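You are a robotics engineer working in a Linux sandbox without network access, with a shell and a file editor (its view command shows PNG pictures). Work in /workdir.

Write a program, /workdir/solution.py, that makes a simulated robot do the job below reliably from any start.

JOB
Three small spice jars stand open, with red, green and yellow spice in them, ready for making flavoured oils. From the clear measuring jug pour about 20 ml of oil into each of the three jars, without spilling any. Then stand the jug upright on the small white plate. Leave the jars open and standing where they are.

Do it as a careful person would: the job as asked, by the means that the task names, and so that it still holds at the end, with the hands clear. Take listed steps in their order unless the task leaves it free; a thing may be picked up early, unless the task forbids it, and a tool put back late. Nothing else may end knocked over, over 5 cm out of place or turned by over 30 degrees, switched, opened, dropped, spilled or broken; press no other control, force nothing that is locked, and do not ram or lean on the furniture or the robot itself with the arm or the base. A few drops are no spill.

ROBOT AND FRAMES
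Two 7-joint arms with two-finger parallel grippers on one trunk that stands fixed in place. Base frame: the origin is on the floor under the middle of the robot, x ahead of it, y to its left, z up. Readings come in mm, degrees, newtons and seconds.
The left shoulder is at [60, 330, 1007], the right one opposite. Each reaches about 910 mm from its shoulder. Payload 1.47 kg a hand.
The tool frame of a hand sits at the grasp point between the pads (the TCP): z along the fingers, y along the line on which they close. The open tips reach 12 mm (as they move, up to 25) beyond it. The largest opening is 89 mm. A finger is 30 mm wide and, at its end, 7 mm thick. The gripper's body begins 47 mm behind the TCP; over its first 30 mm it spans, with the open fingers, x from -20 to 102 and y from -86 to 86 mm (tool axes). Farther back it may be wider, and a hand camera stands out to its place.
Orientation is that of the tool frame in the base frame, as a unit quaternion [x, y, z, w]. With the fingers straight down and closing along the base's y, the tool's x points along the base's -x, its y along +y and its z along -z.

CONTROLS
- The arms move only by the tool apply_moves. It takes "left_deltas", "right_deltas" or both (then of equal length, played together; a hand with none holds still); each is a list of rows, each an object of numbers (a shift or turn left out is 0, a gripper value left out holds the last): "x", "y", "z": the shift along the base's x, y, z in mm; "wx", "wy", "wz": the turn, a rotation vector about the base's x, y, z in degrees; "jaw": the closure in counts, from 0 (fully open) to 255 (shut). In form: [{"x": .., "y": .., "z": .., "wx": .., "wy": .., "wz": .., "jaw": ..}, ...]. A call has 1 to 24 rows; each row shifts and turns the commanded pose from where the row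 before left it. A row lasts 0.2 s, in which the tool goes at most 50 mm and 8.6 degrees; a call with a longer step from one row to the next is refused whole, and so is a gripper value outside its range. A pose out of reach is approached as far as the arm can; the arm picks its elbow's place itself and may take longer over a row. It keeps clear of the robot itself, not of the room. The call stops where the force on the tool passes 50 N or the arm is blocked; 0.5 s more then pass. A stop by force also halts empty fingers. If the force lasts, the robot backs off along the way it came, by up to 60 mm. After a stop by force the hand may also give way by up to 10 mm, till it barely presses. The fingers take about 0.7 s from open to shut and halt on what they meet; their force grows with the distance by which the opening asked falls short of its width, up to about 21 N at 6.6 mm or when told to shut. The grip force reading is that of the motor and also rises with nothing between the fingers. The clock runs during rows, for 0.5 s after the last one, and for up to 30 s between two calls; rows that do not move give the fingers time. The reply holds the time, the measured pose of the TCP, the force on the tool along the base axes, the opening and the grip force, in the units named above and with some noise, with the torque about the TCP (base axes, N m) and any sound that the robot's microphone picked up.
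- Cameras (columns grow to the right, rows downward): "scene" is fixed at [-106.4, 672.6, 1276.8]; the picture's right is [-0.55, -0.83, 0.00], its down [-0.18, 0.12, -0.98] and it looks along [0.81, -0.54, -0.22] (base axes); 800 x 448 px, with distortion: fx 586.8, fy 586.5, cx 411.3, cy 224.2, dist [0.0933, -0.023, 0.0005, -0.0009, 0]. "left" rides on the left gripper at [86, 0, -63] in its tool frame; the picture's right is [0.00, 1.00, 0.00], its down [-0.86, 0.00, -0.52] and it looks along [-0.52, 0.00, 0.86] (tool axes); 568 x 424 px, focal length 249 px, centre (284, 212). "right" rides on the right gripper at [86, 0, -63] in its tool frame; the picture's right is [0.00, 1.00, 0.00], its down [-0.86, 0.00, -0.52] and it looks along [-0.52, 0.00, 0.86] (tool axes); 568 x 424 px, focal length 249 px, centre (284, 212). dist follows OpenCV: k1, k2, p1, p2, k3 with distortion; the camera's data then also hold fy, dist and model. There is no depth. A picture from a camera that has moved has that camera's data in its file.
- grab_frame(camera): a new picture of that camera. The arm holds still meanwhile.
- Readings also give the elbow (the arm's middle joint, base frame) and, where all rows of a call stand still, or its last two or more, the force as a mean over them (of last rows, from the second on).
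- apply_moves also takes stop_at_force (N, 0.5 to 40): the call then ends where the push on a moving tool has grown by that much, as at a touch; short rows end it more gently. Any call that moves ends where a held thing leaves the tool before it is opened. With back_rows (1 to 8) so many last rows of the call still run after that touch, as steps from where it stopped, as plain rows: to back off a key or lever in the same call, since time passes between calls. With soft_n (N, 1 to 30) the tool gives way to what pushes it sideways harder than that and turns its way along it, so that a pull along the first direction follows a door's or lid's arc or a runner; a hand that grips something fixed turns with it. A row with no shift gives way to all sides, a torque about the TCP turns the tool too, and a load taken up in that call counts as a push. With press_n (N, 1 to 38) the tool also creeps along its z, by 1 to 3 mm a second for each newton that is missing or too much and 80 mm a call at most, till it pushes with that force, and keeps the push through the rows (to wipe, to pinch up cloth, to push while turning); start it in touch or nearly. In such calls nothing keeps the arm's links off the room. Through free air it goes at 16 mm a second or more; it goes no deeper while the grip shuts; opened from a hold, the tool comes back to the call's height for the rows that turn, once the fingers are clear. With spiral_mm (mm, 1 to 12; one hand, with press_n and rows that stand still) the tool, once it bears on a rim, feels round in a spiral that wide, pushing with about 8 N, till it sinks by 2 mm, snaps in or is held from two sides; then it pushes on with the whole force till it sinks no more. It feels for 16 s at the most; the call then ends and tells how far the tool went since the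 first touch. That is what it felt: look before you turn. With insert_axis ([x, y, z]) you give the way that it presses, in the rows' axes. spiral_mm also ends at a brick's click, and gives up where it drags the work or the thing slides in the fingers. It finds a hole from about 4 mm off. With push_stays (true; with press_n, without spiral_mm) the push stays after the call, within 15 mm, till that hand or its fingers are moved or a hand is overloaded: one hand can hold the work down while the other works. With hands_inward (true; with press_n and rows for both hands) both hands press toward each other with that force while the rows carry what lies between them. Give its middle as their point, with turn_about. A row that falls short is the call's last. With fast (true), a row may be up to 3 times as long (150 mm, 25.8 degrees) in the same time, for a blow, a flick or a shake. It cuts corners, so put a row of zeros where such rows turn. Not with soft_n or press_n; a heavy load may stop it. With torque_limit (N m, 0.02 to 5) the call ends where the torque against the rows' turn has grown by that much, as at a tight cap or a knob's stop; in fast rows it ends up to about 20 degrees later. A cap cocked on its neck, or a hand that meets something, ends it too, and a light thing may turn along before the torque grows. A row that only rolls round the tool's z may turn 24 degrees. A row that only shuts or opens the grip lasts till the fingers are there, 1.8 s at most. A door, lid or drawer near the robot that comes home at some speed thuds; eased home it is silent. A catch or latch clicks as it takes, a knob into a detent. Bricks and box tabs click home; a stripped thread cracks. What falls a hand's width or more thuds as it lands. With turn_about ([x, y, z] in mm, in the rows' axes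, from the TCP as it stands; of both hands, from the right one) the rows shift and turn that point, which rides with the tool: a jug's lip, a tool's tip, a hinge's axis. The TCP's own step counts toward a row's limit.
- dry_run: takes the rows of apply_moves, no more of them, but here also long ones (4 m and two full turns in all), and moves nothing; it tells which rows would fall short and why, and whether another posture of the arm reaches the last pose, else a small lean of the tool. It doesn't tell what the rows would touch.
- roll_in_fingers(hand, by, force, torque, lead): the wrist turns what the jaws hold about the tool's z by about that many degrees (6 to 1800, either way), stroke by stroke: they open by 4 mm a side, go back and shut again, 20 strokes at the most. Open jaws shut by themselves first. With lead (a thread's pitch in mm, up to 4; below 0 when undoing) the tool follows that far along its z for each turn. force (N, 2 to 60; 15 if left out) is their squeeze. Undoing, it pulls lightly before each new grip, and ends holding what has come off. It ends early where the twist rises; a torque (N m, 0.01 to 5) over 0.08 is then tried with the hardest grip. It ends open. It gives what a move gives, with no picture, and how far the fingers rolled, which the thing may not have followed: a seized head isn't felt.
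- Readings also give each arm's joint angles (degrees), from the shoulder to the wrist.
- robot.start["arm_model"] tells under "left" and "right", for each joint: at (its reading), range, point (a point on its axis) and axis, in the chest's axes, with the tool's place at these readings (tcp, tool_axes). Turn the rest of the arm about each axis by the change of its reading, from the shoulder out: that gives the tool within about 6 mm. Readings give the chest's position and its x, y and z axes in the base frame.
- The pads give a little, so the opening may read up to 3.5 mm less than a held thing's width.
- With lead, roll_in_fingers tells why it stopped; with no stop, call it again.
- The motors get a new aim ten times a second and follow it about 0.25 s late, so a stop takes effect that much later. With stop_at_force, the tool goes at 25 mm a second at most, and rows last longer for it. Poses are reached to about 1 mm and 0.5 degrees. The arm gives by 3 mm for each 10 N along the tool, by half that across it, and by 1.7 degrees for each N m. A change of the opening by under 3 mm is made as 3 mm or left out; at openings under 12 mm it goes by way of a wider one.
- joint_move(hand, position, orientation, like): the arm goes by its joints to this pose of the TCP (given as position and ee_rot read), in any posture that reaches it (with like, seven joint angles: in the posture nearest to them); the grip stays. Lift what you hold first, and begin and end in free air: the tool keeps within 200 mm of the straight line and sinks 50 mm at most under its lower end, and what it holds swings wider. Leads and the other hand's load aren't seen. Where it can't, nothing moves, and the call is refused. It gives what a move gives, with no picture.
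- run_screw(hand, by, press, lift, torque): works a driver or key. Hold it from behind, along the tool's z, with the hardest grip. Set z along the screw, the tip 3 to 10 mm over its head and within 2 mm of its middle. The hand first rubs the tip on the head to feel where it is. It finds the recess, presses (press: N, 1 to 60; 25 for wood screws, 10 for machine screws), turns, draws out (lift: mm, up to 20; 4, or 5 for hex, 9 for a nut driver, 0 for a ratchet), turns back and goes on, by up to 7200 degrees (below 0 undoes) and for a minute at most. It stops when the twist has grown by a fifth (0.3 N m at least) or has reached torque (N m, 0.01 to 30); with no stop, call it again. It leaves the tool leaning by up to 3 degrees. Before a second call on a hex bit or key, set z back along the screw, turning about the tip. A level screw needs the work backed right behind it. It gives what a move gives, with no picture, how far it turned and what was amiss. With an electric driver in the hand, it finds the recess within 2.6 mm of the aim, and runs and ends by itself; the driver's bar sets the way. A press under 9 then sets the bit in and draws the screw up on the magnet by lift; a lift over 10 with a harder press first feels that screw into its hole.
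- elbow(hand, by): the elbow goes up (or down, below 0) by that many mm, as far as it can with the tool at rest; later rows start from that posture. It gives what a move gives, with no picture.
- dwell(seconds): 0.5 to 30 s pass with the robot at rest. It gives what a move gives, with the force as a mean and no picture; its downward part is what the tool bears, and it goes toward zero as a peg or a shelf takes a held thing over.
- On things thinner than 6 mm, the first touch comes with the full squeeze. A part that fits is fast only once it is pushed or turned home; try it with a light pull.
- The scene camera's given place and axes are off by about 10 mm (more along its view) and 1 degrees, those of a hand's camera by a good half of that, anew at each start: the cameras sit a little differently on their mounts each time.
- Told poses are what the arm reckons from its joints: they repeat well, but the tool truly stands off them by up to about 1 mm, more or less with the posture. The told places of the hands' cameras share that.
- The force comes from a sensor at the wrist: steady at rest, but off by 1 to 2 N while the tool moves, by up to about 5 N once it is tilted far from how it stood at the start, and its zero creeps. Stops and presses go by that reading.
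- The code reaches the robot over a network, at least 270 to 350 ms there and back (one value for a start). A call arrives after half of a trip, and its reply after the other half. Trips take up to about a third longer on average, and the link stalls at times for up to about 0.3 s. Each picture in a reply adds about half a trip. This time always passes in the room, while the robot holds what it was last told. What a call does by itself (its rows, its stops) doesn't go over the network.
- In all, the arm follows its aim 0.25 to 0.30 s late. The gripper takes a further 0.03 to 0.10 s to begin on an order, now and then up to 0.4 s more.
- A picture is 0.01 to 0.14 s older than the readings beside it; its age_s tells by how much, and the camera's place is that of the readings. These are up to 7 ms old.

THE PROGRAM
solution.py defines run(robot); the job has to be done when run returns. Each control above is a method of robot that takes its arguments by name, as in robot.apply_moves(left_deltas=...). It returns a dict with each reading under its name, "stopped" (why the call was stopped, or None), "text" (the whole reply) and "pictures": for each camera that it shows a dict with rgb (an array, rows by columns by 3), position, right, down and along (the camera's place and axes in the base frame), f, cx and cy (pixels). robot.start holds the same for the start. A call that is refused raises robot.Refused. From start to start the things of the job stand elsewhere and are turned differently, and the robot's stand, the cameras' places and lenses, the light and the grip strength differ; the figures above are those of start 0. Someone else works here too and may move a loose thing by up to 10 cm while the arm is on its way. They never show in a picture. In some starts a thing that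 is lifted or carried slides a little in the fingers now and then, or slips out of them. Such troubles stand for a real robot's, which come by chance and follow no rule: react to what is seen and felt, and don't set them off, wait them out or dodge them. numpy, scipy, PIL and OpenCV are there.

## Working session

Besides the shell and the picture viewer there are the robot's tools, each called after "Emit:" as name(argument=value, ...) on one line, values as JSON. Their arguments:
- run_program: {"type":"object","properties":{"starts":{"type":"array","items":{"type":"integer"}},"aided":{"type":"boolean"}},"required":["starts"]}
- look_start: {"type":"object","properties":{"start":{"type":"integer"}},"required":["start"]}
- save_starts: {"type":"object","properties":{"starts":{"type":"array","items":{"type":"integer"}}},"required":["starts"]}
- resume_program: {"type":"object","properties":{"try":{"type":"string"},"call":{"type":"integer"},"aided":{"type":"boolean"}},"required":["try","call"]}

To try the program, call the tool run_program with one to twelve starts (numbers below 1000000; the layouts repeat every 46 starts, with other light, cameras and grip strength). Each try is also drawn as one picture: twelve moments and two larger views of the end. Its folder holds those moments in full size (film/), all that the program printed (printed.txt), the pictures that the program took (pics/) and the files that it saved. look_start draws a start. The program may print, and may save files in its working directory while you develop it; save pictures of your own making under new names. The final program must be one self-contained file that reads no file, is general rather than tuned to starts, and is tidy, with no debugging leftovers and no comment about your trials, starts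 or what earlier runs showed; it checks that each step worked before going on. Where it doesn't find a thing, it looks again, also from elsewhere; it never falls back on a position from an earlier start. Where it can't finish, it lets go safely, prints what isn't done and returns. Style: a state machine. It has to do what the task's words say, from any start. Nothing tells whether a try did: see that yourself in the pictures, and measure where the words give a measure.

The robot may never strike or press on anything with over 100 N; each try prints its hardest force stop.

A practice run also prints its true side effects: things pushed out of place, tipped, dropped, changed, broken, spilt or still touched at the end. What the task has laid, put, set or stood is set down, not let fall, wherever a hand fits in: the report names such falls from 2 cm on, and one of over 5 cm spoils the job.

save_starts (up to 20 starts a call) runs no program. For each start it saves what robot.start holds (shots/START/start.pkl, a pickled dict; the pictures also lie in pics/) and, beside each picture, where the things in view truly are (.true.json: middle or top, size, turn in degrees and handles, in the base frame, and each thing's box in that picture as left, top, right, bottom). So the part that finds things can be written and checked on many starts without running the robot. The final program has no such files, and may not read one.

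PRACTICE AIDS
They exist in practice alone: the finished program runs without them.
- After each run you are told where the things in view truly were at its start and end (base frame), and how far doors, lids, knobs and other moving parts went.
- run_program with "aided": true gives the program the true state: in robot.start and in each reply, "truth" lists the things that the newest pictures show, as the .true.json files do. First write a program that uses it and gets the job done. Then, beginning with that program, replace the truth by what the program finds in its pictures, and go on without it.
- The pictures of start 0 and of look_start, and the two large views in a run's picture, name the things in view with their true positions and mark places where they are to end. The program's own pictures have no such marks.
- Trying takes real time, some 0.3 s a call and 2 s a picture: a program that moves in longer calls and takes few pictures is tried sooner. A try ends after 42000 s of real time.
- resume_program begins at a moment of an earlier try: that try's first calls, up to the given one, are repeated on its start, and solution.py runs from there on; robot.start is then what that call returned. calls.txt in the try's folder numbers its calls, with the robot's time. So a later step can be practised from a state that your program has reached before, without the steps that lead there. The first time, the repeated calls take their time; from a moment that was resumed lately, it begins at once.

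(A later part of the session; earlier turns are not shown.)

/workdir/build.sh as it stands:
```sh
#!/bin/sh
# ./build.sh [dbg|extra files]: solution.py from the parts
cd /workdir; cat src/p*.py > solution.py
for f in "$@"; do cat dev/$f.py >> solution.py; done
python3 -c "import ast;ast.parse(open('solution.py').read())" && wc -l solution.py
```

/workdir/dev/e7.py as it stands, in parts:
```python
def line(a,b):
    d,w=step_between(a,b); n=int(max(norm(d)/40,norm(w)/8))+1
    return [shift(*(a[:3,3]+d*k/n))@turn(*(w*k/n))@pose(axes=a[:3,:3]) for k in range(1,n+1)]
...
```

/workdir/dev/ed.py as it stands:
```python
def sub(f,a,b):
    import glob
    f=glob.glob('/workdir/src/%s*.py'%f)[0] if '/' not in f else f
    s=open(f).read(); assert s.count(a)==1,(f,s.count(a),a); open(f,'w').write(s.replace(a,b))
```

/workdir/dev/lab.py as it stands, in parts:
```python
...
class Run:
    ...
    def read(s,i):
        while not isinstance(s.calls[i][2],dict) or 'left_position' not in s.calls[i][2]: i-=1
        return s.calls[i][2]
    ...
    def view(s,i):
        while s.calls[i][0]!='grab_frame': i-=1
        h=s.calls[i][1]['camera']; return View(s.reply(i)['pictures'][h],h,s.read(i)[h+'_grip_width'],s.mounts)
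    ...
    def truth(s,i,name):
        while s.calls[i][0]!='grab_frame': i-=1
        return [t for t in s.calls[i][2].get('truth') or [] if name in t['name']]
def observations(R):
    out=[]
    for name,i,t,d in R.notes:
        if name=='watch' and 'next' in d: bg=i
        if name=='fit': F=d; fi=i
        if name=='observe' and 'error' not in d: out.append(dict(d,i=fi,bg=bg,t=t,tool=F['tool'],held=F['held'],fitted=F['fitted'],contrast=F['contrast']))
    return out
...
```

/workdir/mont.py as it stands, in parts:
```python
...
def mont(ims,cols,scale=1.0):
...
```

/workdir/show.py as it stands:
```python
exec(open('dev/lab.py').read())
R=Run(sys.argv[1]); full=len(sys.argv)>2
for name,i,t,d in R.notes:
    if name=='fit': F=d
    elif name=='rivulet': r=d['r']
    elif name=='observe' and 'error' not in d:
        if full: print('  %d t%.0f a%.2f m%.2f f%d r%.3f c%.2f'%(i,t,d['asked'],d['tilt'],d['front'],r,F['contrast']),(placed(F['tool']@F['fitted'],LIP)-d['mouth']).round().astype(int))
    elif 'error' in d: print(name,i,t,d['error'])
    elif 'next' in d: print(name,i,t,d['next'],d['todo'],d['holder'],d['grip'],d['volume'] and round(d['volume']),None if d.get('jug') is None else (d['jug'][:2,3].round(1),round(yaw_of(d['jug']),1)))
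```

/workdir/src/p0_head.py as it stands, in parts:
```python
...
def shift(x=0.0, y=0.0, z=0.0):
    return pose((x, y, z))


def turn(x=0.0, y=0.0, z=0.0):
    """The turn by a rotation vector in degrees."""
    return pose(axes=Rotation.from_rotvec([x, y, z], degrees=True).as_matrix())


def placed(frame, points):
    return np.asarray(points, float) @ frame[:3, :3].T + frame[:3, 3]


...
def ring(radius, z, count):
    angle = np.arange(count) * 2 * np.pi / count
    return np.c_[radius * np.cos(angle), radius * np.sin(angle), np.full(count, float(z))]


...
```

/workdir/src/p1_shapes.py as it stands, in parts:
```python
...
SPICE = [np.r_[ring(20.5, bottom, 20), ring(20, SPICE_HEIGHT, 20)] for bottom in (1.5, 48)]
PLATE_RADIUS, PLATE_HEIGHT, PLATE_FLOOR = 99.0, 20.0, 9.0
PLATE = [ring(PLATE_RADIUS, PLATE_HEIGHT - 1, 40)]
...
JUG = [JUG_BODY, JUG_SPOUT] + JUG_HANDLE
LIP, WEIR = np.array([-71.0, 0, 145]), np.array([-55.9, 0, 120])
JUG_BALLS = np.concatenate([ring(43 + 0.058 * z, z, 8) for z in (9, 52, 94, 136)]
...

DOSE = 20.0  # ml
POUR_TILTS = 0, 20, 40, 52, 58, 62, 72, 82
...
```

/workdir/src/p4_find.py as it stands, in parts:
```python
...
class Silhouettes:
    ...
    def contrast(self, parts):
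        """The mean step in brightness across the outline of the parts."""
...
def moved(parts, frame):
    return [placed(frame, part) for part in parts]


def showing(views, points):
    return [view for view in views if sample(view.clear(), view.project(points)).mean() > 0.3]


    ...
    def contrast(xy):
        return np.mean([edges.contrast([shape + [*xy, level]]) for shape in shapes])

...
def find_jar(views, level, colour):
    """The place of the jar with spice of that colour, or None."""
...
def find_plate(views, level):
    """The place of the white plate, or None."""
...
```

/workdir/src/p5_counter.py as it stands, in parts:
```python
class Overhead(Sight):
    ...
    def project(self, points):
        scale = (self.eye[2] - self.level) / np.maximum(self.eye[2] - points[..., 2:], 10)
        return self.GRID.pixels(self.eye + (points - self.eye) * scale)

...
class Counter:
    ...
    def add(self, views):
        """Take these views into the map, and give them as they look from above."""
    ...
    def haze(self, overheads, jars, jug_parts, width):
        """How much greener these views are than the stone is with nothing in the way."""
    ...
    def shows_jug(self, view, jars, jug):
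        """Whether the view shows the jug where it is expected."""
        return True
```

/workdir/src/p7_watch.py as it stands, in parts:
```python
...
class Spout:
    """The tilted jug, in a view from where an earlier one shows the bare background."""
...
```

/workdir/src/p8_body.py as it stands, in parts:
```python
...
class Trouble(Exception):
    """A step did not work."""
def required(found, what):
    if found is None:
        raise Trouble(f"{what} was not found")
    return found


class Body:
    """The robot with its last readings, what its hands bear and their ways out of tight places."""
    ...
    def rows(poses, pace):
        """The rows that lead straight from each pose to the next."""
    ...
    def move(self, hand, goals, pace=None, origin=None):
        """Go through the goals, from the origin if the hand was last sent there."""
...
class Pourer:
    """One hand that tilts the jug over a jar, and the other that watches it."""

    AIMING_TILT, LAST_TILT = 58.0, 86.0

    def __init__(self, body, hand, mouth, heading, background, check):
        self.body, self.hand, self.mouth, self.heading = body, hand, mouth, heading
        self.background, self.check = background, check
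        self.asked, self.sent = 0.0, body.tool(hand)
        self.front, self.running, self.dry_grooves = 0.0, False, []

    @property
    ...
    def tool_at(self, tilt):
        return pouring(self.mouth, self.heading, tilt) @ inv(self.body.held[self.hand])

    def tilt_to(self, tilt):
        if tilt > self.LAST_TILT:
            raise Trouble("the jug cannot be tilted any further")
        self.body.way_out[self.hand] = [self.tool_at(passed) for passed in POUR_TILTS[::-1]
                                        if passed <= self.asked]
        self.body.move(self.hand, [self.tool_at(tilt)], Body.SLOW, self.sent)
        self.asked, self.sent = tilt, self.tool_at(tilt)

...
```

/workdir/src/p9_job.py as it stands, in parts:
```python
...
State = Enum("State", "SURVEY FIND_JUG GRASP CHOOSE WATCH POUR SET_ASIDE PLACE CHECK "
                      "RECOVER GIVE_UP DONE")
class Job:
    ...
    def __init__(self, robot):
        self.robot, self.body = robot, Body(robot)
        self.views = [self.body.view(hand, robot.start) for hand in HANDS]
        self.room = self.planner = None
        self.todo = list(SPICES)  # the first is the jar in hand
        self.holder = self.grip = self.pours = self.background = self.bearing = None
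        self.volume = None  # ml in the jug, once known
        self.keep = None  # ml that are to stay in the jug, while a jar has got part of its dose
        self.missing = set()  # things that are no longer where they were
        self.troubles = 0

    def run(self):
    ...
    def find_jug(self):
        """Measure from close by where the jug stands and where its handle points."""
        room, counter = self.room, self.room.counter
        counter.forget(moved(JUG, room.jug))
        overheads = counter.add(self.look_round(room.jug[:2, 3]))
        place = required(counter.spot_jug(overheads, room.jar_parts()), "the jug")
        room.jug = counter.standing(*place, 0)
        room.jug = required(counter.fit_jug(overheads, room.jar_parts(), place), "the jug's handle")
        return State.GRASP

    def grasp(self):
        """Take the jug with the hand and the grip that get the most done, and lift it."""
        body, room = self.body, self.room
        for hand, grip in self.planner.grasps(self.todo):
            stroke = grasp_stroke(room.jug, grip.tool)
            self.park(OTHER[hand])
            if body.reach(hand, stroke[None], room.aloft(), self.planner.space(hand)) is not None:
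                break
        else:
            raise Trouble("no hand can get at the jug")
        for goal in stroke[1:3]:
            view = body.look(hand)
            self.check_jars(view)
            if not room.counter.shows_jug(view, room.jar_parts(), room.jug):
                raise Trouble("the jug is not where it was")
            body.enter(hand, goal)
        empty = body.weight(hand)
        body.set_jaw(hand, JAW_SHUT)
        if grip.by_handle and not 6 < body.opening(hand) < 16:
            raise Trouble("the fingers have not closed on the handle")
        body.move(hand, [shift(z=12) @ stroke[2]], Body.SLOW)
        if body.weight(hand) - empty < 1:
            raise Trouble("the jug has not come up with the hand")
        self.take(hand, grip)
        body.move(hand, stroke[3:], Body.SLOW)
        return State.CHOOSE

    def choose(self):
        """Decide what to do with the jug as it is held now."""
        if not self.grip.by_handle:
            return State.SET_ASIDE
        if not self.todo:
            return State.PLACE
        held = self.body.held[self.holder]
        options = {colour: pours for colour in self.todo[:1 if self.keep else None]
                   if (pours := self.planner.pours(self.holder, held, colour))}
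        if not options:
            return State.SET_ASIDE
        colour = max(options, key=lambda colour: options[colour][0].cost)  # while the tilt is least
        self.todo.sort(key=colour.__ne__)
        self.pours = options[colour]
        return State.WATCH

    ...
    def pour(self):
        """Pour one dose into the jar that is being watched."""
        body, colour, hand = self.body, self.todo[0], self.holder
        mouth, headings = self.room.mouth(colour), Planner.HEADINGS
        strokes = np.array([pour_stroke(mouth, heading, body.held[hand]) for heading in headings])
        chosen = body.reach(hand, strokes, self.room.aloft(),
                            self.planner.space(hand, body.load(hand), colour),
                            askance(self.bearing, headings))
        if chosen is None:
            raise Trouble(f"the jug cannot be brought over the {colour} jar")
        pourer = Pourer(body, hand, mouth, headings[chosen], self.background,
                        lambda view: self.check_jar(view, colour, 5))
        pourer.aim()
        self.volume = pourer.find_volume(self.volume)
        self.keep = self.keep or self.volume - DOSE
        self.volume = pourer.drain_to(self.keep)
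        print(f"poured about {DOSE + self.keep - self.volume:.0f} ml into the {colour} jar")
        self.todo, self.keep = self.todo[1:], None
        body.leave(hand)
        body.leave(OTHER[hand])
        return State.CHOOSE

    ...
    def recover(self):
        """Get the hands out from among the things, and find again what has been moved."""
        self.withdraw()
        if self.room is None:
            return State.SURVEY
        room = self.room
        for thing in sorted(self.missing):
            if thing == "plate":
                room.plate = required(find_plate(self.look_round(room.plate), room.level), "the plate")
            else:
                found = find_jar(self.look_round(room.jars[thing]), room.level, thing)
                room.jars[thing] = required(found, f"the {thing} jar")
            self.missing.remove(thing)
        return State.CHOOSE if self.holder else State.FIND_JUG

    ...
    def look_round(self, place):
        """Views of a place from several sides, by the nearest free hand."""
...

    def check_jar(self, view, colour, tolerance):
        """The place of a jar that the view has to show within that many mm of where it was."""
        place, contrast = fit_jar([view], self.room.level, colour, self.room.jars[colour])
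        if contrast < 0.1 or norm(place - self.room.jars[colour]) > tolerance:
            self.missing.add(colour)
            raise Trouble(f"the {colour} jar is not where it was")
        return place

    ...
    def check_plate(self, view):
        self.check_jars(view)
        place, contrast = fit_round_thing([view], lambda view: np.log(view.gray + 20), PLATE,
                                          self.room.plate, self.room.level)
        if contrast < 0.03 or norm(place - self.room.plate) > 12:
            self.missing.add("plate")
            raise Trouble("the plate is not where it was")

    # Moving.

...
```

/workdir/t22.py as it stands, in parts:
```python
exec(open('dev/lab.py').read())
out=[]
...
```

View /workdir/v/a.png

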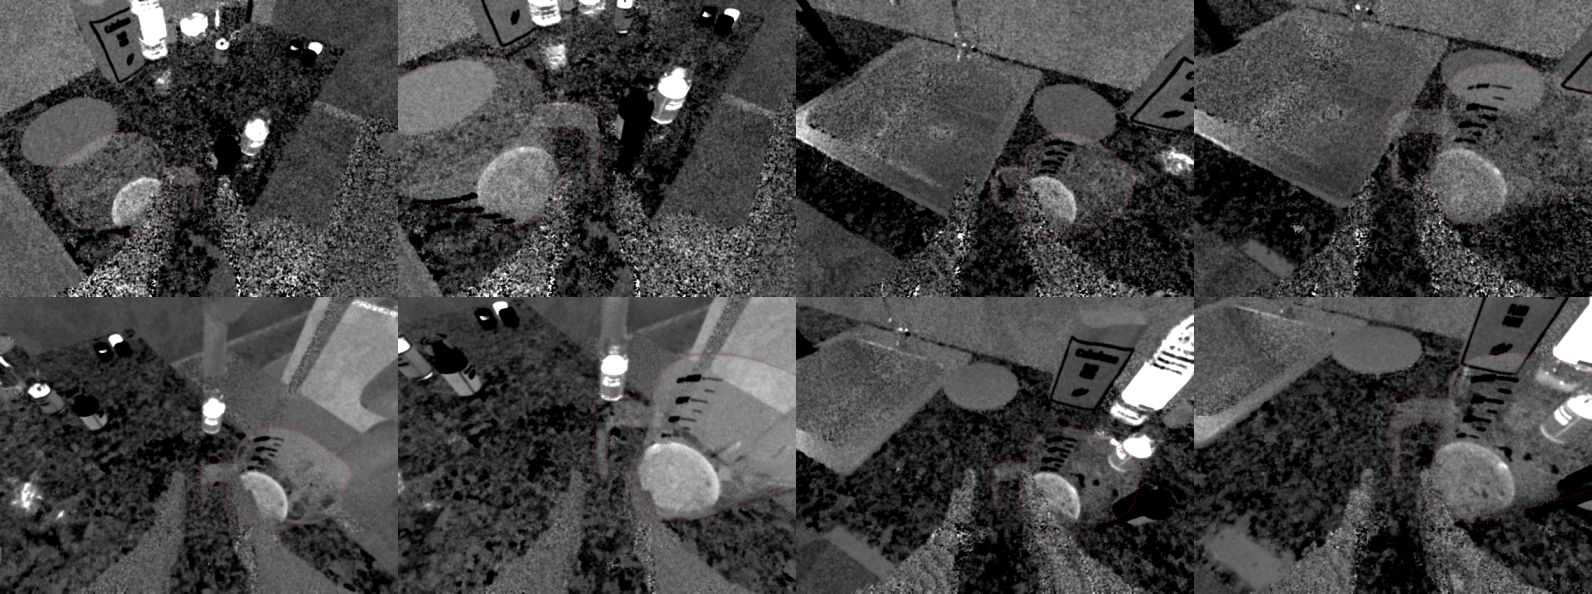

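```bash
cd /workdir && python3 - <<'EOF'
exec(open('dev/ed.py').read())
sub('p5','''        return True
''','''        def contrast(offset):
            frame = shift(*offset) @ jug
            return edges.contrast(moved(JUG, frame)) + edges.contrast(moved(POOL, frame))

        edges = self.haze(self.add([view]), jars, moved(JUG, jug), 2.5)
        return contrast([0, 0]) > max(0.08, *map(contrast, ring(16, 0, 8)))
''')
sub('p1','LIP, WEIR =','POOL = [np.r_[ring(49, 3, 30), ring(50, 14, 30)]]\nLIP, WEIR =')
sub('p4','.mean() > 0.3]','.mean() > 0.15]')
sub('p9','''        self.troubles = 0
''','''        self.unmoved = []  # things that were missed, and then found where they had been
        self.troubles = 0
''')
sub('p9','''        room, counter = self.room, self.room.counter
        counter.forget''','''        room, counter, was = self.room, self.room.counter, self.room.jug[:2, 3]
        counter.forget''')
sub('p9','''self.look_round(room.jug[:2, 3]))''','''self.look_round(was))''')
sub('p9','''"the jug's handle")
''','''"the jug's handle")
        self.found("jug", was, room.jug[:2, 3])
''')
sub('p9','''raise Trouble("the jug is not where it was")''','''self.miss("jug")''')
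sub('p9','''        for thing in sorted(self.missing):
            if thing == "plate":
                room.plate = required(find_plate(self.look_round(room.plate), room.level), "the plate")
            else:
                found = find_jar(self.look_round(room.jars[thing]), room.level, thing)
                room.jars[thing] = required(found, f"the {thing} jar")
            self.missing.remove(thing)
''','''        for colour, was in room.jars.items():
            if f"{colour} jar" in self.missing:
                place = find_jar(self.look_round(was), room.level, colour)
                room.jars[colour] = self.found(f"{colour} jar", was, place)
        if "plate" in self.missing:
            place = find_plate(self.look_round(room.plate), room.level)
            room.plate = self.found("plate", room.plate, place)
''')
sub('p9','''    def check_jar(self''','''    def miss(self, thing):
        """Have a thing looked for again, unless a closer look has twice shown it unmoved."""
        if self.unmoved.count(thing) < 2:
            self.missing.add(thing)
            raise Trouble(f"the {thing} is not where it was")

    def found(self, thing, was, place):
        if norm(required(place, f"the {thing}") - was) < 6 and thing in self.missing:
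            self.unmoved.append(thing)
        self.missing.discard(thing)
        return place

    def check_jar(self''')
sub('p9','''            self.missing.add(colour)
            raise Trouble(f"the {colour} jar is not where it was")
''','''            self.miss(f"{colour} jar")
            return self.room.jars[colour]
''')
sub('p9','''> 12:
            self.missing.add("plate")
            raise Trouble("the plate is not where it was")
''','''> 15:
            self.miss("plate")
''')
sub('p9','''        held = self.body.held[self.holder]
        options''','''        held = self.body.held[self.holder]
        if slide_between(held, self.grip.held) > 10:
            return State.SET_ASIDE
        options''')
sub('p1','''DOSE = 20.0''','''
def slide_between(a, b):
    """How far the jug's lip or base lies apart in two poses."""
    return norm(placed(a, [LIP, [0, 0, 0]]) - placed(b, [LIP, [0, 0, 0]]), axis=1).max()


DOSE = 20.0''')
sub('p9','''self.check_jar(view, colour, 5))''','''self.check_jar(view, colour, 6))''')
EOF
./build.sh dbg; python3 show.py 021_start1 1 | grep '^  ' | awk '{printf "%s %s %s %s; ", $3,$4,$5,$6}'
```

```text
1620 solution.py
a58.00 m57.49 f72 r0.000; a59.12 m58.89 f75 r0.004; a60.14 m59.95 f78 r0.001; a61.06 m60.80 f83 r0.000; a61.82 m61.47 f84 r0.001; a62.56 m62.32 f88 r0.001; a63.17 m62.69 f91 r0.001; a63.69 m63.10 f91 r0.002; a64.21 m63.81 f94 r0.003; a64.64 m64.48 f96 r0.003; a65.01 m64.48 f96 r0.001; a65.38 m65.40 f99 r0.002; a65.66 m65.40 f99 r0.004; a65.94 m65.40 f97 r0.000; a66.28 m65.97 f102 r0.001; a66.53 m65.97 f103 r0.001; a66.78 m66.79 f105 r0.003; a67.03 m66.79 f106 r0.000; a67.28 m66.79 f104 r0.002; a67.53 m67.44 f114 r0.001; a67.78 m67.44 f114 r0.005; a68.03 m67.44 f115 r0.001; a68.28 m68.28 f118 r0.044; a68.78 m68.17 f116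 r0.038; a69.28 m69.01 f119 r0.020; a69.59 m69.01 f119 r0.025; a69.90 m69.59 f119 r0.008; a69.90 m69.59 f119 r0.022; a69.90 m69.59 f119 r0.036; a69.90 m69.59 f119 r0.041; a69.90 m69.59 f119 r0.044; a69.90 m69.59 f119 r0.042; a69.90 m69.59 f119 r0.034; a69.90 m69.59 f119 r0.032; a69.90 m69.59 f119 r0.025; a69.90 m69.59 f119 r0.024; a69.90 m69.59 f119 r0.032; a69.90 m69.59 f119 r0.026; a69.90 m69.59 f119 r0.025; a69.90 m69.59 f119 r0.025; a69.90 m69.59 f119 r0.027; a69.90 m69.59 f119 r0.031; a58.00 m57.78 f67 r0.000; a62.00 m61.84 f84 r0.001; a66.00 m65.80 f94 r0.002; a67.72 m67.66 f105 r0.002; a68.22 m68.03 f105 r0.003; a68.47 m68.36 f104 r0.000; a68.72 m68.79 f108 r0.002; a68.97 m68.81 f109 r0.001; a69.22 m69.15 f113 r0.003; a69.47 m69.15 f112 r0.000; a69.72 m69.85 f119 r0.025; a70.22 m70.35 f119 r0.046; a70.72 m70.96 f119 r0.019; a70.90 m70.97 f119 r0.020; a71.08 m70.96 f119 r0.030; a71.26 m70.96 f119 r0.035; a71.45 m71.35 f119 r0.022; a71.45 m71.35 f119 r0.041; a71.45 m71.35 f119 r0.040; a71.45 m71.35 f119 r0.037; a71.45 m71.35 f119 r0.037; a71.45 m71.35 f116 r0.033; a71.45 m71.35 f115 r0.030; a71.45 m71.35 f115 r0.018; a71.45 m71.35 f119 r0.012; a58.00 m57.70 f59 r0.000; a62.00 m61.86 f73 r0.011; a66.00 m65.97 f88 r0.006; a68.79 m68.65 f98 r0.003; a69.79 m69.52 f99 r-0.000; a70.20 m70.17 f104 r0.001; a70.45 m70.17 f103 r0.004; a70.70 m70.84 f106 r0.002; a70.95 m70.84 f106 r0.003; a71.20 m70.84 f106 r0.001; a71.45 m71.62 f101 r0.012; a71.70 m71.62 f114 r0.006; a71.95 m71.53 f113 r0.006; a72.20 m72.30 f119 r0.036; a72.70 m72.35 f115 r0.039; a73.20 m72.98 f118 r0.035; a73.70 m73.67 f119 r0.025; a73.82 m73.67 f119 r0.033; a73.94 m73.67 f119 r0.033; a74.06 m73.67 f114 r0.039; a74.18 m74.38 f119 r0.031; a74.18 m74.29 f119 r0.039; a74.18 m74.29 f115 r0.039; a74.18 m74.29 f113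 r0.017; a74.18 m74.29 f114 r0.028; a74.18 m74.29 f114 r0.027; a74.18 m74.29 f115 r0.026; a74.18 m74.29 f114 r0.029; a74.18 m74.29 f115 r0.028; a74.18 m74.29 f114 r0.026; a74.18 m74.29 f114 r0.028; a74.18 m74.29 f114 r0.029; a74.18 m74.29 f114 r0.025; a74.18 m74.29 f114 r0.028; a74.18 m74.29 f114 r0.028; a74.18 m74.29 f114 r0.028; 
```

```bash
cd /workdir && python3 - <<'EOF'
exec(open('dev/ed.py').read())
sub('p8','''    def tilt_to(self, tilt):
''','''    def tilt_to(self, tilt):
        """The joints stick in short steps, so these are taken with a run-up."""
''')
sub('p8','''        self.body.move(self.hand, [self.tool_at(tilt)], Body.SLOW, self.sent)
''','''        tilts = [tilt - self.RUN_UP] * (tilt < self.asked + 1.5) + [tilt]
        self.body.move(self.hand, [self.tool_at(each) for each in tilts], Body.SLOW, self.sent)
'''.replace('(tilt < self.asked + 1.5)','int(tilt < self.asked + 1.5)'))
sub('p8','AIMING_TILT, LAST_TILT = 58.0, 86.0','AIMING_TILT, LAST_TILT, RUN_UP = 58.0, 86.0, 2.4')
EOF
cat > dev/miss.py <<'EOF'

_pi=Pourer.__init__; _cnt=[0]
def _init(s,body,hand,mouth,heading,*a):
    if _cnt[0]==int(abs(body.robot.start['left_position'][0])*10)%3:
        mouth=mouth+turn(z=heading)[:3,0]*42; print('MISS next')
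    _cnt[0]+=1; _pi(s,body,hand,mouth,heading,*a)
Pourer.__init__=_init
EOF
./build.sh dbg miss
```

```text
1629 solution.py
```

Emit:
run_program(starts=[7,1,11,13,23,44], aided=true)

```text
start 7: the program ran to its end; ended at 586 s after 379 calls; force stops 0; side effects: spilled 27 ml or g; spilled 27 ml, and the words allow no drop; something was spilt; picture: runs/022_start7/film.png
truly, at the start (base frame, mm): measuring jug middle [559.0, 371.0, 982.0], turned 115.0 degrees; spice jar middle [490.0, 171.0, 960.0], turned 155.0 degrees; spice jar middle [664.0, 57.0, 960.0], turned -154.0 degrees; spice jar middle [773.0, -42.0, 960.0], turned -170.0 degrees; side plate middle [821.0, 362.0, 920.0], turned -174.0 degrees
truly, at the end (base frame, mm): measuring jug middle [807.0, 370.0, 989.0], turned 150.0 degrees; spice jar middle [490.0, 171.0, 960.0], turned 155.0 degrees; spice jar middle [664.0, 57.0, 960.0], turned -154.0 degrees; spice jar middle [773.0, -42.0, 960.0], turned -170.0 degrees; side plate middle [821.0, 362.0, 920.0], turned -174.0 degrees; lid middle [470.0, -410.0, 919.0], turned -90.0 degrees; lid middle [470.0, -350.0, 919.0], turned -90.0 degrees; lid middle [530.0, -380.0, 919.0], turned -90.0 degrees
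truly, parts that move: clean steel grinder jar hub turns from 0 (shut) to 360 (open) degrees: 0 at the start, 0 to 0 on the way, 0 at the end; tap lever turns from 0 (shut) to 40 (open) degrees: 0 at the start, 0 to 0 on the way, 0 at the end; tap spout turns from 0 (shut) to 60 (open) degrees: 0 at the start, 0 to 0 on the way, 0 at the end
GRASP: the jug is not where it was
GRASP: the jug is not where it was
poured about 20 ml into the yellow jar
poured about 20 ml into the green jar
MISS next
poured about 21 ml into the red jar
the jug stands on the plate
calls 380 t 586.3 cpu 43 left ml 40

start 1: the program ran to its end; ended at 645 s after 397 calls; force stops 0; side effects: spilled 14 ml or g; spilled 14 ml, and the words allow no drop; something was spilt; picture: runs/022_start1/film.png
truly, at the start (base frame, mm): measuring jug middle [433.0, 241.0, 982.0], turned -35.0 degrees; spice jar middle [596.0, -99.0, 960.0], turned -119.0 degrees; spice jar middle [378.0, 61.0, 960.0], turned 137.0 degrees; spice jar middle [670.0, -216.0, 960.0], turned 143.0 degrees; side plate middle [850.0, 288.0, 920.0], turned -164.0 degrees; lid middle [420.0, -400.0, 919.0], turned -90.0 degrees; lid middle [420.0, -460.0, 919.0], turned -90.0 degrees; lid middle [480.0, -430.0, 919.0], turned -90.0 degrees
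truly, at the end (base frame, mm): measuring jug middle [837.0, 300.0, 989.0], turned 152.0 degrees; spice jar middle [596.0, -99.0, 960.0], turned -119.0 degrees; spice jar middle [378.0, 61.0, 960.0], turned 137.0 degrees; spice jar middle [670.0, -216.0, 960.0], turned 143.0 degrees; side plate middle [850.0, 288.0, 920.0], turned -164.0 degrees; lid middle [420.0, -460.0, 919.0], turned -90.0 degrees; lid middle [420.0, -400.0, 919.0], turned -90.0 degrees; lid middle [480.0, -430.0, 919.0], turned -90.0 degrees
truly, parts that move: clean steel grinder jar hub turns from 0 (shut) to 360 (open) degrees: 0 at the start, 0 to 0 on the way, 0 at the end; top back counter drawer slides from 0 (shut) to 475 (open) mm: 0 at the start, 0 to 0 on the way, 0 at the end; second back counter drawer slides from 0 (shut) to 475 (open) mm: 0 at the start, 0 to 0 on the way, 0 at the end; tap spout turns from 0 (shut) to 60 (open) degrees: 0 at the start, 0 to 0 on the way, 0 at the end; tap lever turns from 0 (shut) to 40 (open) degrees: 0 at the start, 0 to 0 on the way, 0 at the end
GRASP: the jug is not where it was
GRASP: the jug is not where it was
poured about 19 ml into the yellow jar
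poured about 20 ml into the red jar
MISS next
poured about 19 ml into the green jar
the jug stands on the plate
calls 398 t 644.6 cpu 47 left ml 99

start 11: the program ran to its end; ended at 626 s after 367 calls; force stops 0; side effects: spilled 22 ml or g; spilled 22 ml, and the words allow no drop; something was spilt; picture: runs/022_start11/film.png
truly, at the start (base frame, mm): measuring jug middle [525.0, 346.0, 982.0], turned -141.0 degrees; spice jar middle [470.0, 196.0, 960.0], turned 47.0 degrees; spice jar middle [449.0, 120.0, 960.0], turned -126.0 degrees; spice jar middle [690.0, -122.0, 960.0], turned -97.0 degrees; side plate middle [795.0, 335.0, 920.0], turned 96.0 degrees
truly, at the end (base frame, mm): measuring jug middle [783.0, 339.0, 989.0], turned 165.0 degrees; spice jar middle [470.0, 196.0, 960.0], turned 47.0 degrees; spice jar middle [449.0, 120.0, 960.0], turned -126.0 degrees; spice jar middle [690.0, -122.0, 960.0], turned -97.0 degrees; side plate middle [795.0, 335.0, 920.0], turned 96.0 degrees; lid middle [470.0, -410.0, 919.0], turned -90.0 degrees; lid middle [470.0, -350.0, 919.0], turned -90.0 degrees; lid middle [530.0, -380.0, 919.0], turned -90.0 degrees
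truly, parts that move: clean steel grinder jar hub turns from 0 (shut) to 360 (open) degrees: 0 at the start, 0 to 0 on the way, 0 at the end; top back counter drawer slides from 0 (shut) to 475 (open) mm: 0 at the start, 0 to 0 on the way, 0 at the end; second back counter drawer slides from 0 (shut) to 475 (open) mm: 0 at the start, 0 to 0 on the way, 0 at the end; tap spout turns from 0 (shut) to 60 (open) degrees: 0 at the start, 0 to 0 on the way, 0 at the end; tap lever turns from 0 (shut) to 40 (open) degrees: 0 at the start, 0 to 0 on the way, 0 at the end
GRASP: the yellow jar is not where it was
MISS next
poured about 21 ml into the green jar
poured about 22 ml into the red jar
poured about 19 ml into the yellow jar
the jug stands on the plate
calls 368 t 626.3 cpu 45 left ml 63

start 13: the program ran to its end; ended at 550 s after 349 calls; force stops 0; side effects: spilled 21 ml or g; spilled 21 ml, and the words allow no drop; something was spilt; picture: runs/022_start13/film.png
truly, at the start (base frame, mm): measuring jug middle [635.0, 77.0, 982.0], turned 115.0 degrees; spice jar middle [687.0, -68.0, 960.0], turned 22.0 degrees; spice jar middle [791.0, -49.0, 960.0], turned -157.0 degrees; spice jar middle [512.0, -213.0, 960.0], turned -170.0 degrees; side plate middle [874.0, 322.0, 920.0], turned -152.0 degrees; lid middle [520.0, -400.0, 919.0], turned -90.0 degrees
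truly, at the end (base frame, mm): measuring jug middle [862.0, 336.0, 989.0], turned 154.0 degrees; spice jar middle [687.0, -68.0, 960.0], turned 22.0 degrees; spice jar middle [791.0, -49.0, 960.0], turned -157.0 degrees; spice jar middle [512.0, -213.0, 960.0], turned -170.0 degrees; side plate middle [874.0, 322.0, 920.0], turned -152.0 degrees; lid middle [520.0, -460.0, 919.0], turned -90.0 degrees; lid middle [520.0, -400.0, 919.0], turned -90.0 degrees; lid middle [580.0, -430.0, 919.0], turned -90.0 degrees
truly, parts that move: clean steel grinder jar hub turns from 0 (shut) to 360 (open) degrees: 0 at the start, 0 to 0 on the way, 0 at the end; top back counter drawer slides from 0 (shut) to 475 (open) mm: 0 at the start, 0 to 0 on the way, 0 at the end; tap lever turns from 0 (shut) to 40 (open) degrees: 0 at the start, 0 to 0 on the way, 0 at the end; tap spout turns from 0 (shut) to 60 (open) degrees: 0 at the start, 0 to 0 on the way, 0 at the end
GRASP: the jug is not where it was
GRASP: the jug is not where it was
poured about 20 ml into the green jar
poured about 17 ml into the red jar
MISS next
poured about 22 ml into the yellow jar
the jug stands on the plate
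calls 350 t 550.2 cpu 44 left ml 126

start 23: the program ran to its end; ended at 536 s after 339 calls; force stops 0; side effects: spilled 21 ml or g; spilled 21 ml, and the words allow no drop; something was spilt; picture: runs/022_start23/film.png
truly, at the start (base frame, mm): measuring jug middle [454.0, 323.0, 982.0], turned -169.0 degrees; spice jar middle [500.0, -17.0, 960.0], turned -133.0 degrees; spice jar middle [445.0, -268.0, 960.0], turned -8.0 degrees; spice jar middle [522.0, -264.0, 960.0], turned -129.0 degrees; side plate middle [769.0, 248.0, 920.0], turned 65.0 degrees; lid middle [470.0, -400.0, 919.0], turned -90.0 degrees; lid middle [470.0, -460.0, 919.0], turned -90.0 degrees; lid middle [530.0, -430.0, 919.0], turned -90.0 degrees; clean steel grinder jar middle [647.0, -451.0, 969.0], turned -110.0 degrees
truly, at the end (base frame, mm): measuring jug middle [756.0, 260.0, 989.0], turned 171.0 degrees; spice jar middle [500.0, -17.0, 960.0], turned -133.0 degrees; spice jar middle [445.0, -268.0, 960.0], turned -8.0 degrees; spice jar middle [522.0, -264.0, 960.0], turned -129.0 degrees; side plate middle [769.0, 248.0, 920.0], turned 65.0 degrees; lid middle [470.0, -460.0, 919.0], turned -90.0 degrees; lid middle [470.0, -400.0, 919.0], turned -90.0 degrees; lid middle [530.0, -430.0, 919.0], turned -90.0 degrees
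truly, parts that move: clean steel grinder jar hub turns from 0 (shut) to 360 (open) degrees: 0 at the start, 0 to 0 on the way, 0 at the end; tap spout turns from 0 (shut) to 60 (open) degrees: 0 at the start, 0 to 0 on the way, 0 at the end
GRASP: the jug is not where it was
GRASP: the jug is not where it was
MISS next
poured about 21 ml into the green jar
poured about 18 ml into the red jar
poured about 22 ml into the yellow jar
PLACE: the plate is not where it was
the jug stands on the plate
calls 340 t 535.6 cpu 44 left ml 100

start 44: the program ran to its end; ended at 634 s after 370 calls; force stops 0; side effects: spilled 19 ml or g; spilled 19 ml, and the words allow no drop; something was spilt; picture: runs/022_start44/film.png
truly, at the start (base frame, mm): measuring jug middle [556.0, 416.0, 982.0], turned 88.0 degrees; spice jar middle [411.0, 275.0, 960.0], turned -89.0 degrees; spice jar middle [433.0, 72.0, 960.0], turned 29.0 degrees; spice jar middle [587.0, -124.0, 960.0], turned -134.0 degrees; side plate middle [768.0, 353.0, 920.0], turned -90.0 degrees
truly, at the end (base frame, mm): measuring jug middle [775.0, 369.0, 989.0], turned 62.0 degrees; spice jar middle [411.0, 275.0, 960.0], turned -89.0 degrees; spice jar middle [433.0, 72.0, 960.0], turned 29.0 degrees; spice jar middle [587.0, -124.0, 960.0], turned -134.0 degrees; side plate middle [768.0, 353.0, 920.0], turned -90.0 degrees; lid middle [470.0, -410.0, 919.0], turned -90.0 degrees; lid middle [470.0, -350.0, 919.0], turned -90.0 degrees; lid middle [530.0, -380.0, 919.0], turned -90.0 degrees
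truly, parts that move: clean steel grinder jar hub turns from 0 (shut) to 360 (open) degrees: 0 at the start, 0 to 0 on the way, 0 at the end; tap spout turns from 0 (shut) to 60 (open) degrees: 0 at the start, 0 to 0 on the way, 0 at the end; tap lever turns from 0 (shut) to 40 (open) degrees: 0 at the start, 0 to 0 on the way, 0 at the end; top back counter drawer slides from 0 (shut) to 475 (open) mm: 0 at the start, 0 to 0 on the way, 0 at the end
GRASP: the jug is not where it was
GRASP: the jug is not where it was
poured about 19 ml into the red jar
MISS next
poured about 21 ml into the green jar
poured about 20 ml into the yellow jar
the jug stands on the plate
calls 371 t 634.0 cpu 47 left ml 86
```

```bash
cd /workdir && mkdir -p bak && cp -r src bak/src_022; sed -i 's/99.0, 20.0, 9.0/99.0, 20.0, 7.0/' src/p1_shapes.py; cat > pours.py <<'EOF'
exec(open('dev/lab.py').read())
W,H=620,200; rows=[]
for a in sys.argv[1:]:
    R=Run(a); O=observations(R); rs=[n[3]['r'] for n in R.notes if n[0]=='rivulet']
    for o,r in zip(O,rs): o['r']=r
    for bg in sorted({o['bg'] for o in O}):
        P=[o for o in O if o['bg']==bg]; im=np.full((H,W,3),255,np.uint8); top=P[-1]['tilt']; t1=P[-1]['t']; X=lambda o:int(W-8-(t1-o['t'])*6); Y=lambda v:int(25+(top-v)*32)
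        for k in range(int(top)-5,int(top)+2): cv2.line(im,(0,Y(k)),(W,Y(k)),(225,225,225)); cv2.putText(im,str(k),(2,Y(k)),0,.35,(0,0,0))
        cv2.line(im,(0,H-5-30),(W,H-5-30),(150,220,150))
        for o in P:
            cv2.circle(im,(X(o),Y(o['asked'])),1,(160,160,160),-1); cv2.circle(im,(X(o),Y(o['tilt'])),2,(0,0,255) if o['running'] else (0,0,0),-1)
            cv2.line(im,(X(o),H-5),(X(o),int(H-5-2000*o['r'])),(0,160,0),2); cv2.circle(im,(X(o),int(10+(120-o['front'])*4)),2,(255,120,0),1)
        e=[t['tilt']-o['tilt'] for o in P for t in R.truth(o['i'],'jug') if 'tilt' in t and not o['running']]
        cv2.putText(im,'%s bg%d..%d true-model %.2f'%(a,bg,P[-1]['i'],np.mean(e) if e else 0),(30,12),0,.4,(0,0,0)); im[-1]=0; im[:,-1]=0; rows.append(im)
cv2.imwrite('v/a.png',mont(rows,3))
EOF
python3 pours.py 022_start7 022_start1 022_start11 022_start13 022_start23 022_start44
```

```text
(no output)
```

View /workdir/v/a.png

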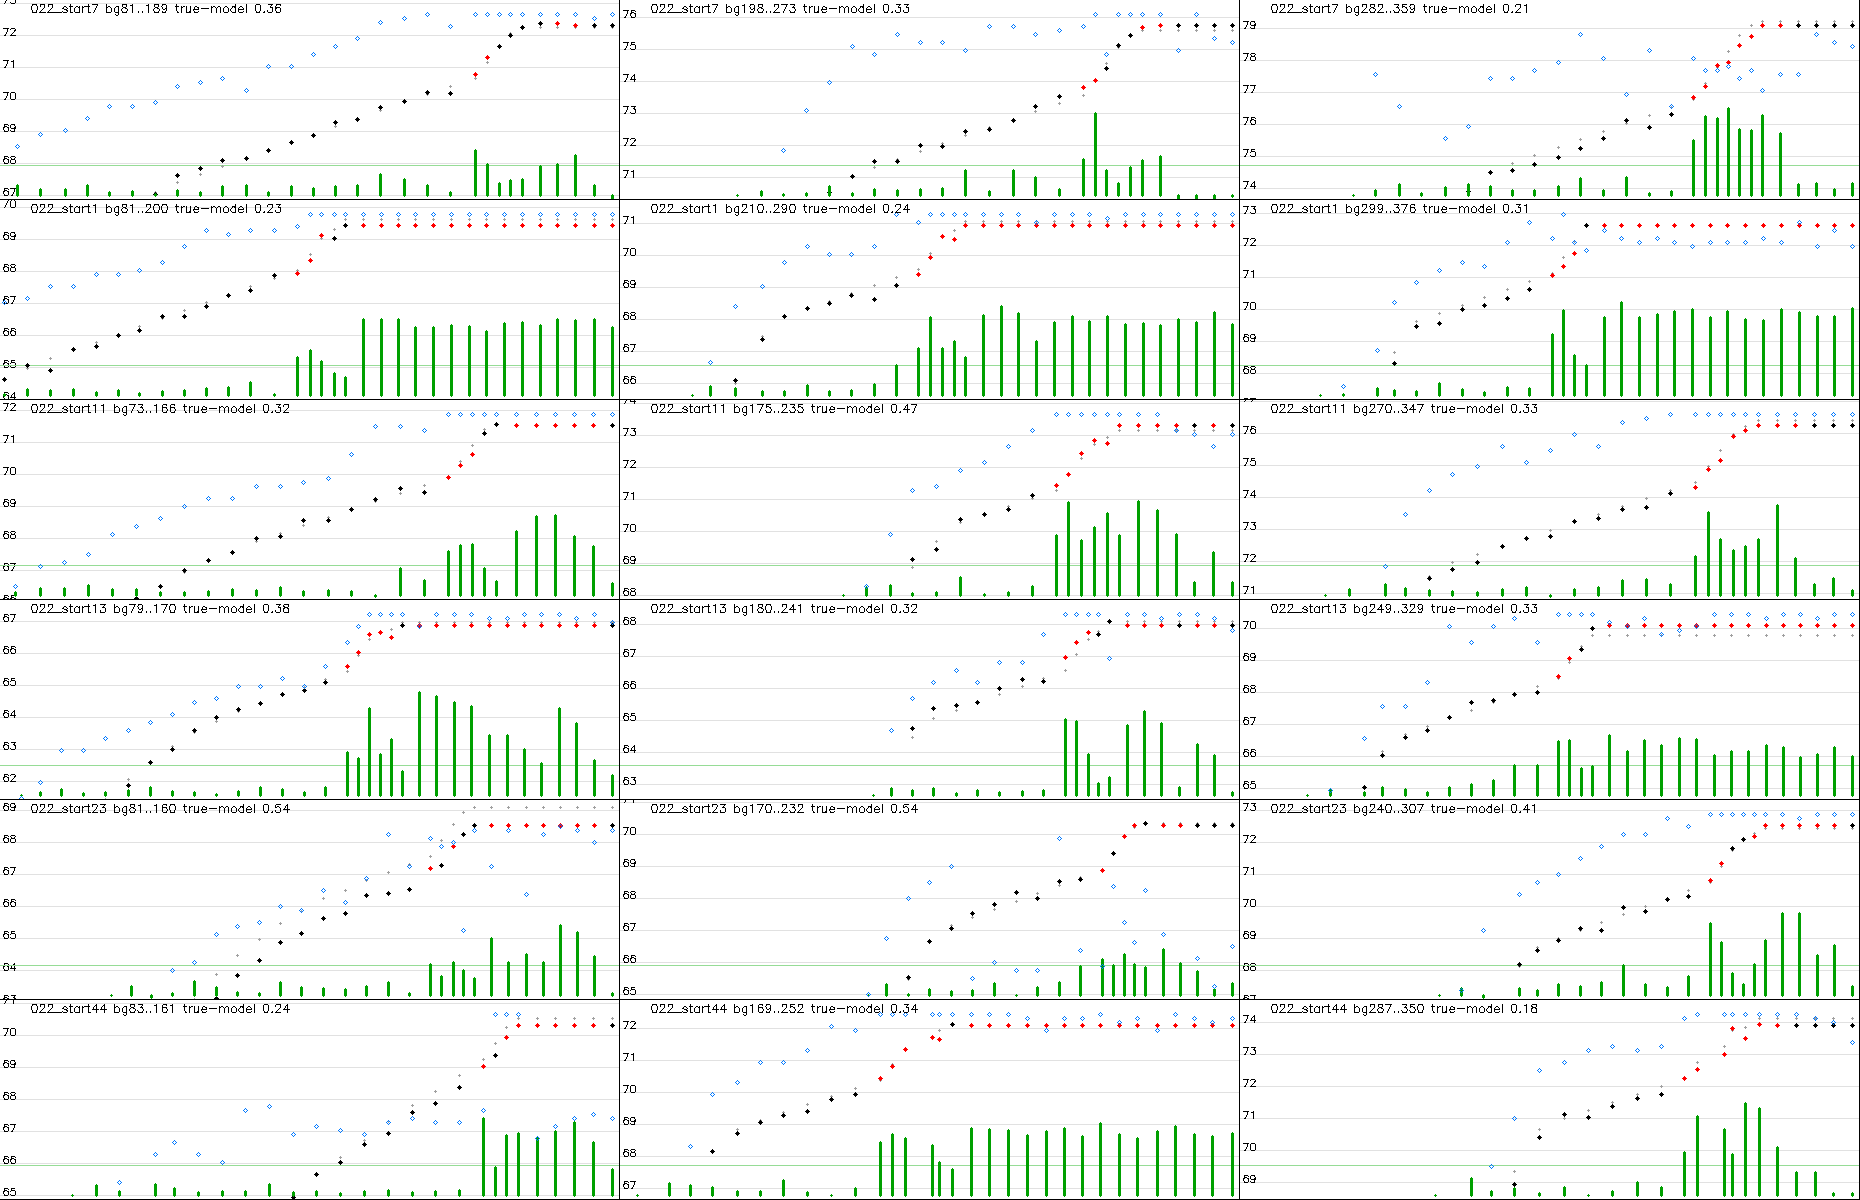

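```bash
cd /workdir && cat > lip.py <<'EOF'
exec(open('dev/lab.py').read())
out=[]
for a in sys.argv[1:]:
    d,rg=a.split(':'); lo,hi,st=map(int,rg.split(',')); R=Run(d); O=[o for o in observations(R) if lo<=o['i']<=hi][::-1][::st][:12][::-1]; row=[]
    for o in O:
        v=R.view(o['i']); s=Spout(v,R.view(o['bg']),o['tool'],o['held']); c=v.project(o['mouth'][None]+[0,0,12])[0].astype(int); sl=np.s_[c[1]-50:c[1]+40,c[0]-39:c[0]+39]
        im=cv2.resize(np.vstack([np.uint8(np.clip(v.rgb[sl][...,::-1]*1.4,0,255)),cv2.cvtColor(np.uint8(np.clip(70+s.green*2500,0,255)),8)[sl]]),None,fx=2,fy=2,interpolation=cv2.INTER_CUBIC)
        cv2.putText(im,'%d t%.0f %.1f'%(o['i'],o['t'],o['tilt']),(2,12),0,.42,(0,0,255) if o['running'] else (255,255,0)); row.append(im)
    out+=row+[row[0]*0]*(12-len(row))
cv2.imwrite('v/a.png',mont(out,12))
EOF
python3 lip.py 022_start1:299,376,2 022_start7:198,260,1
```

```text
(no output)
```

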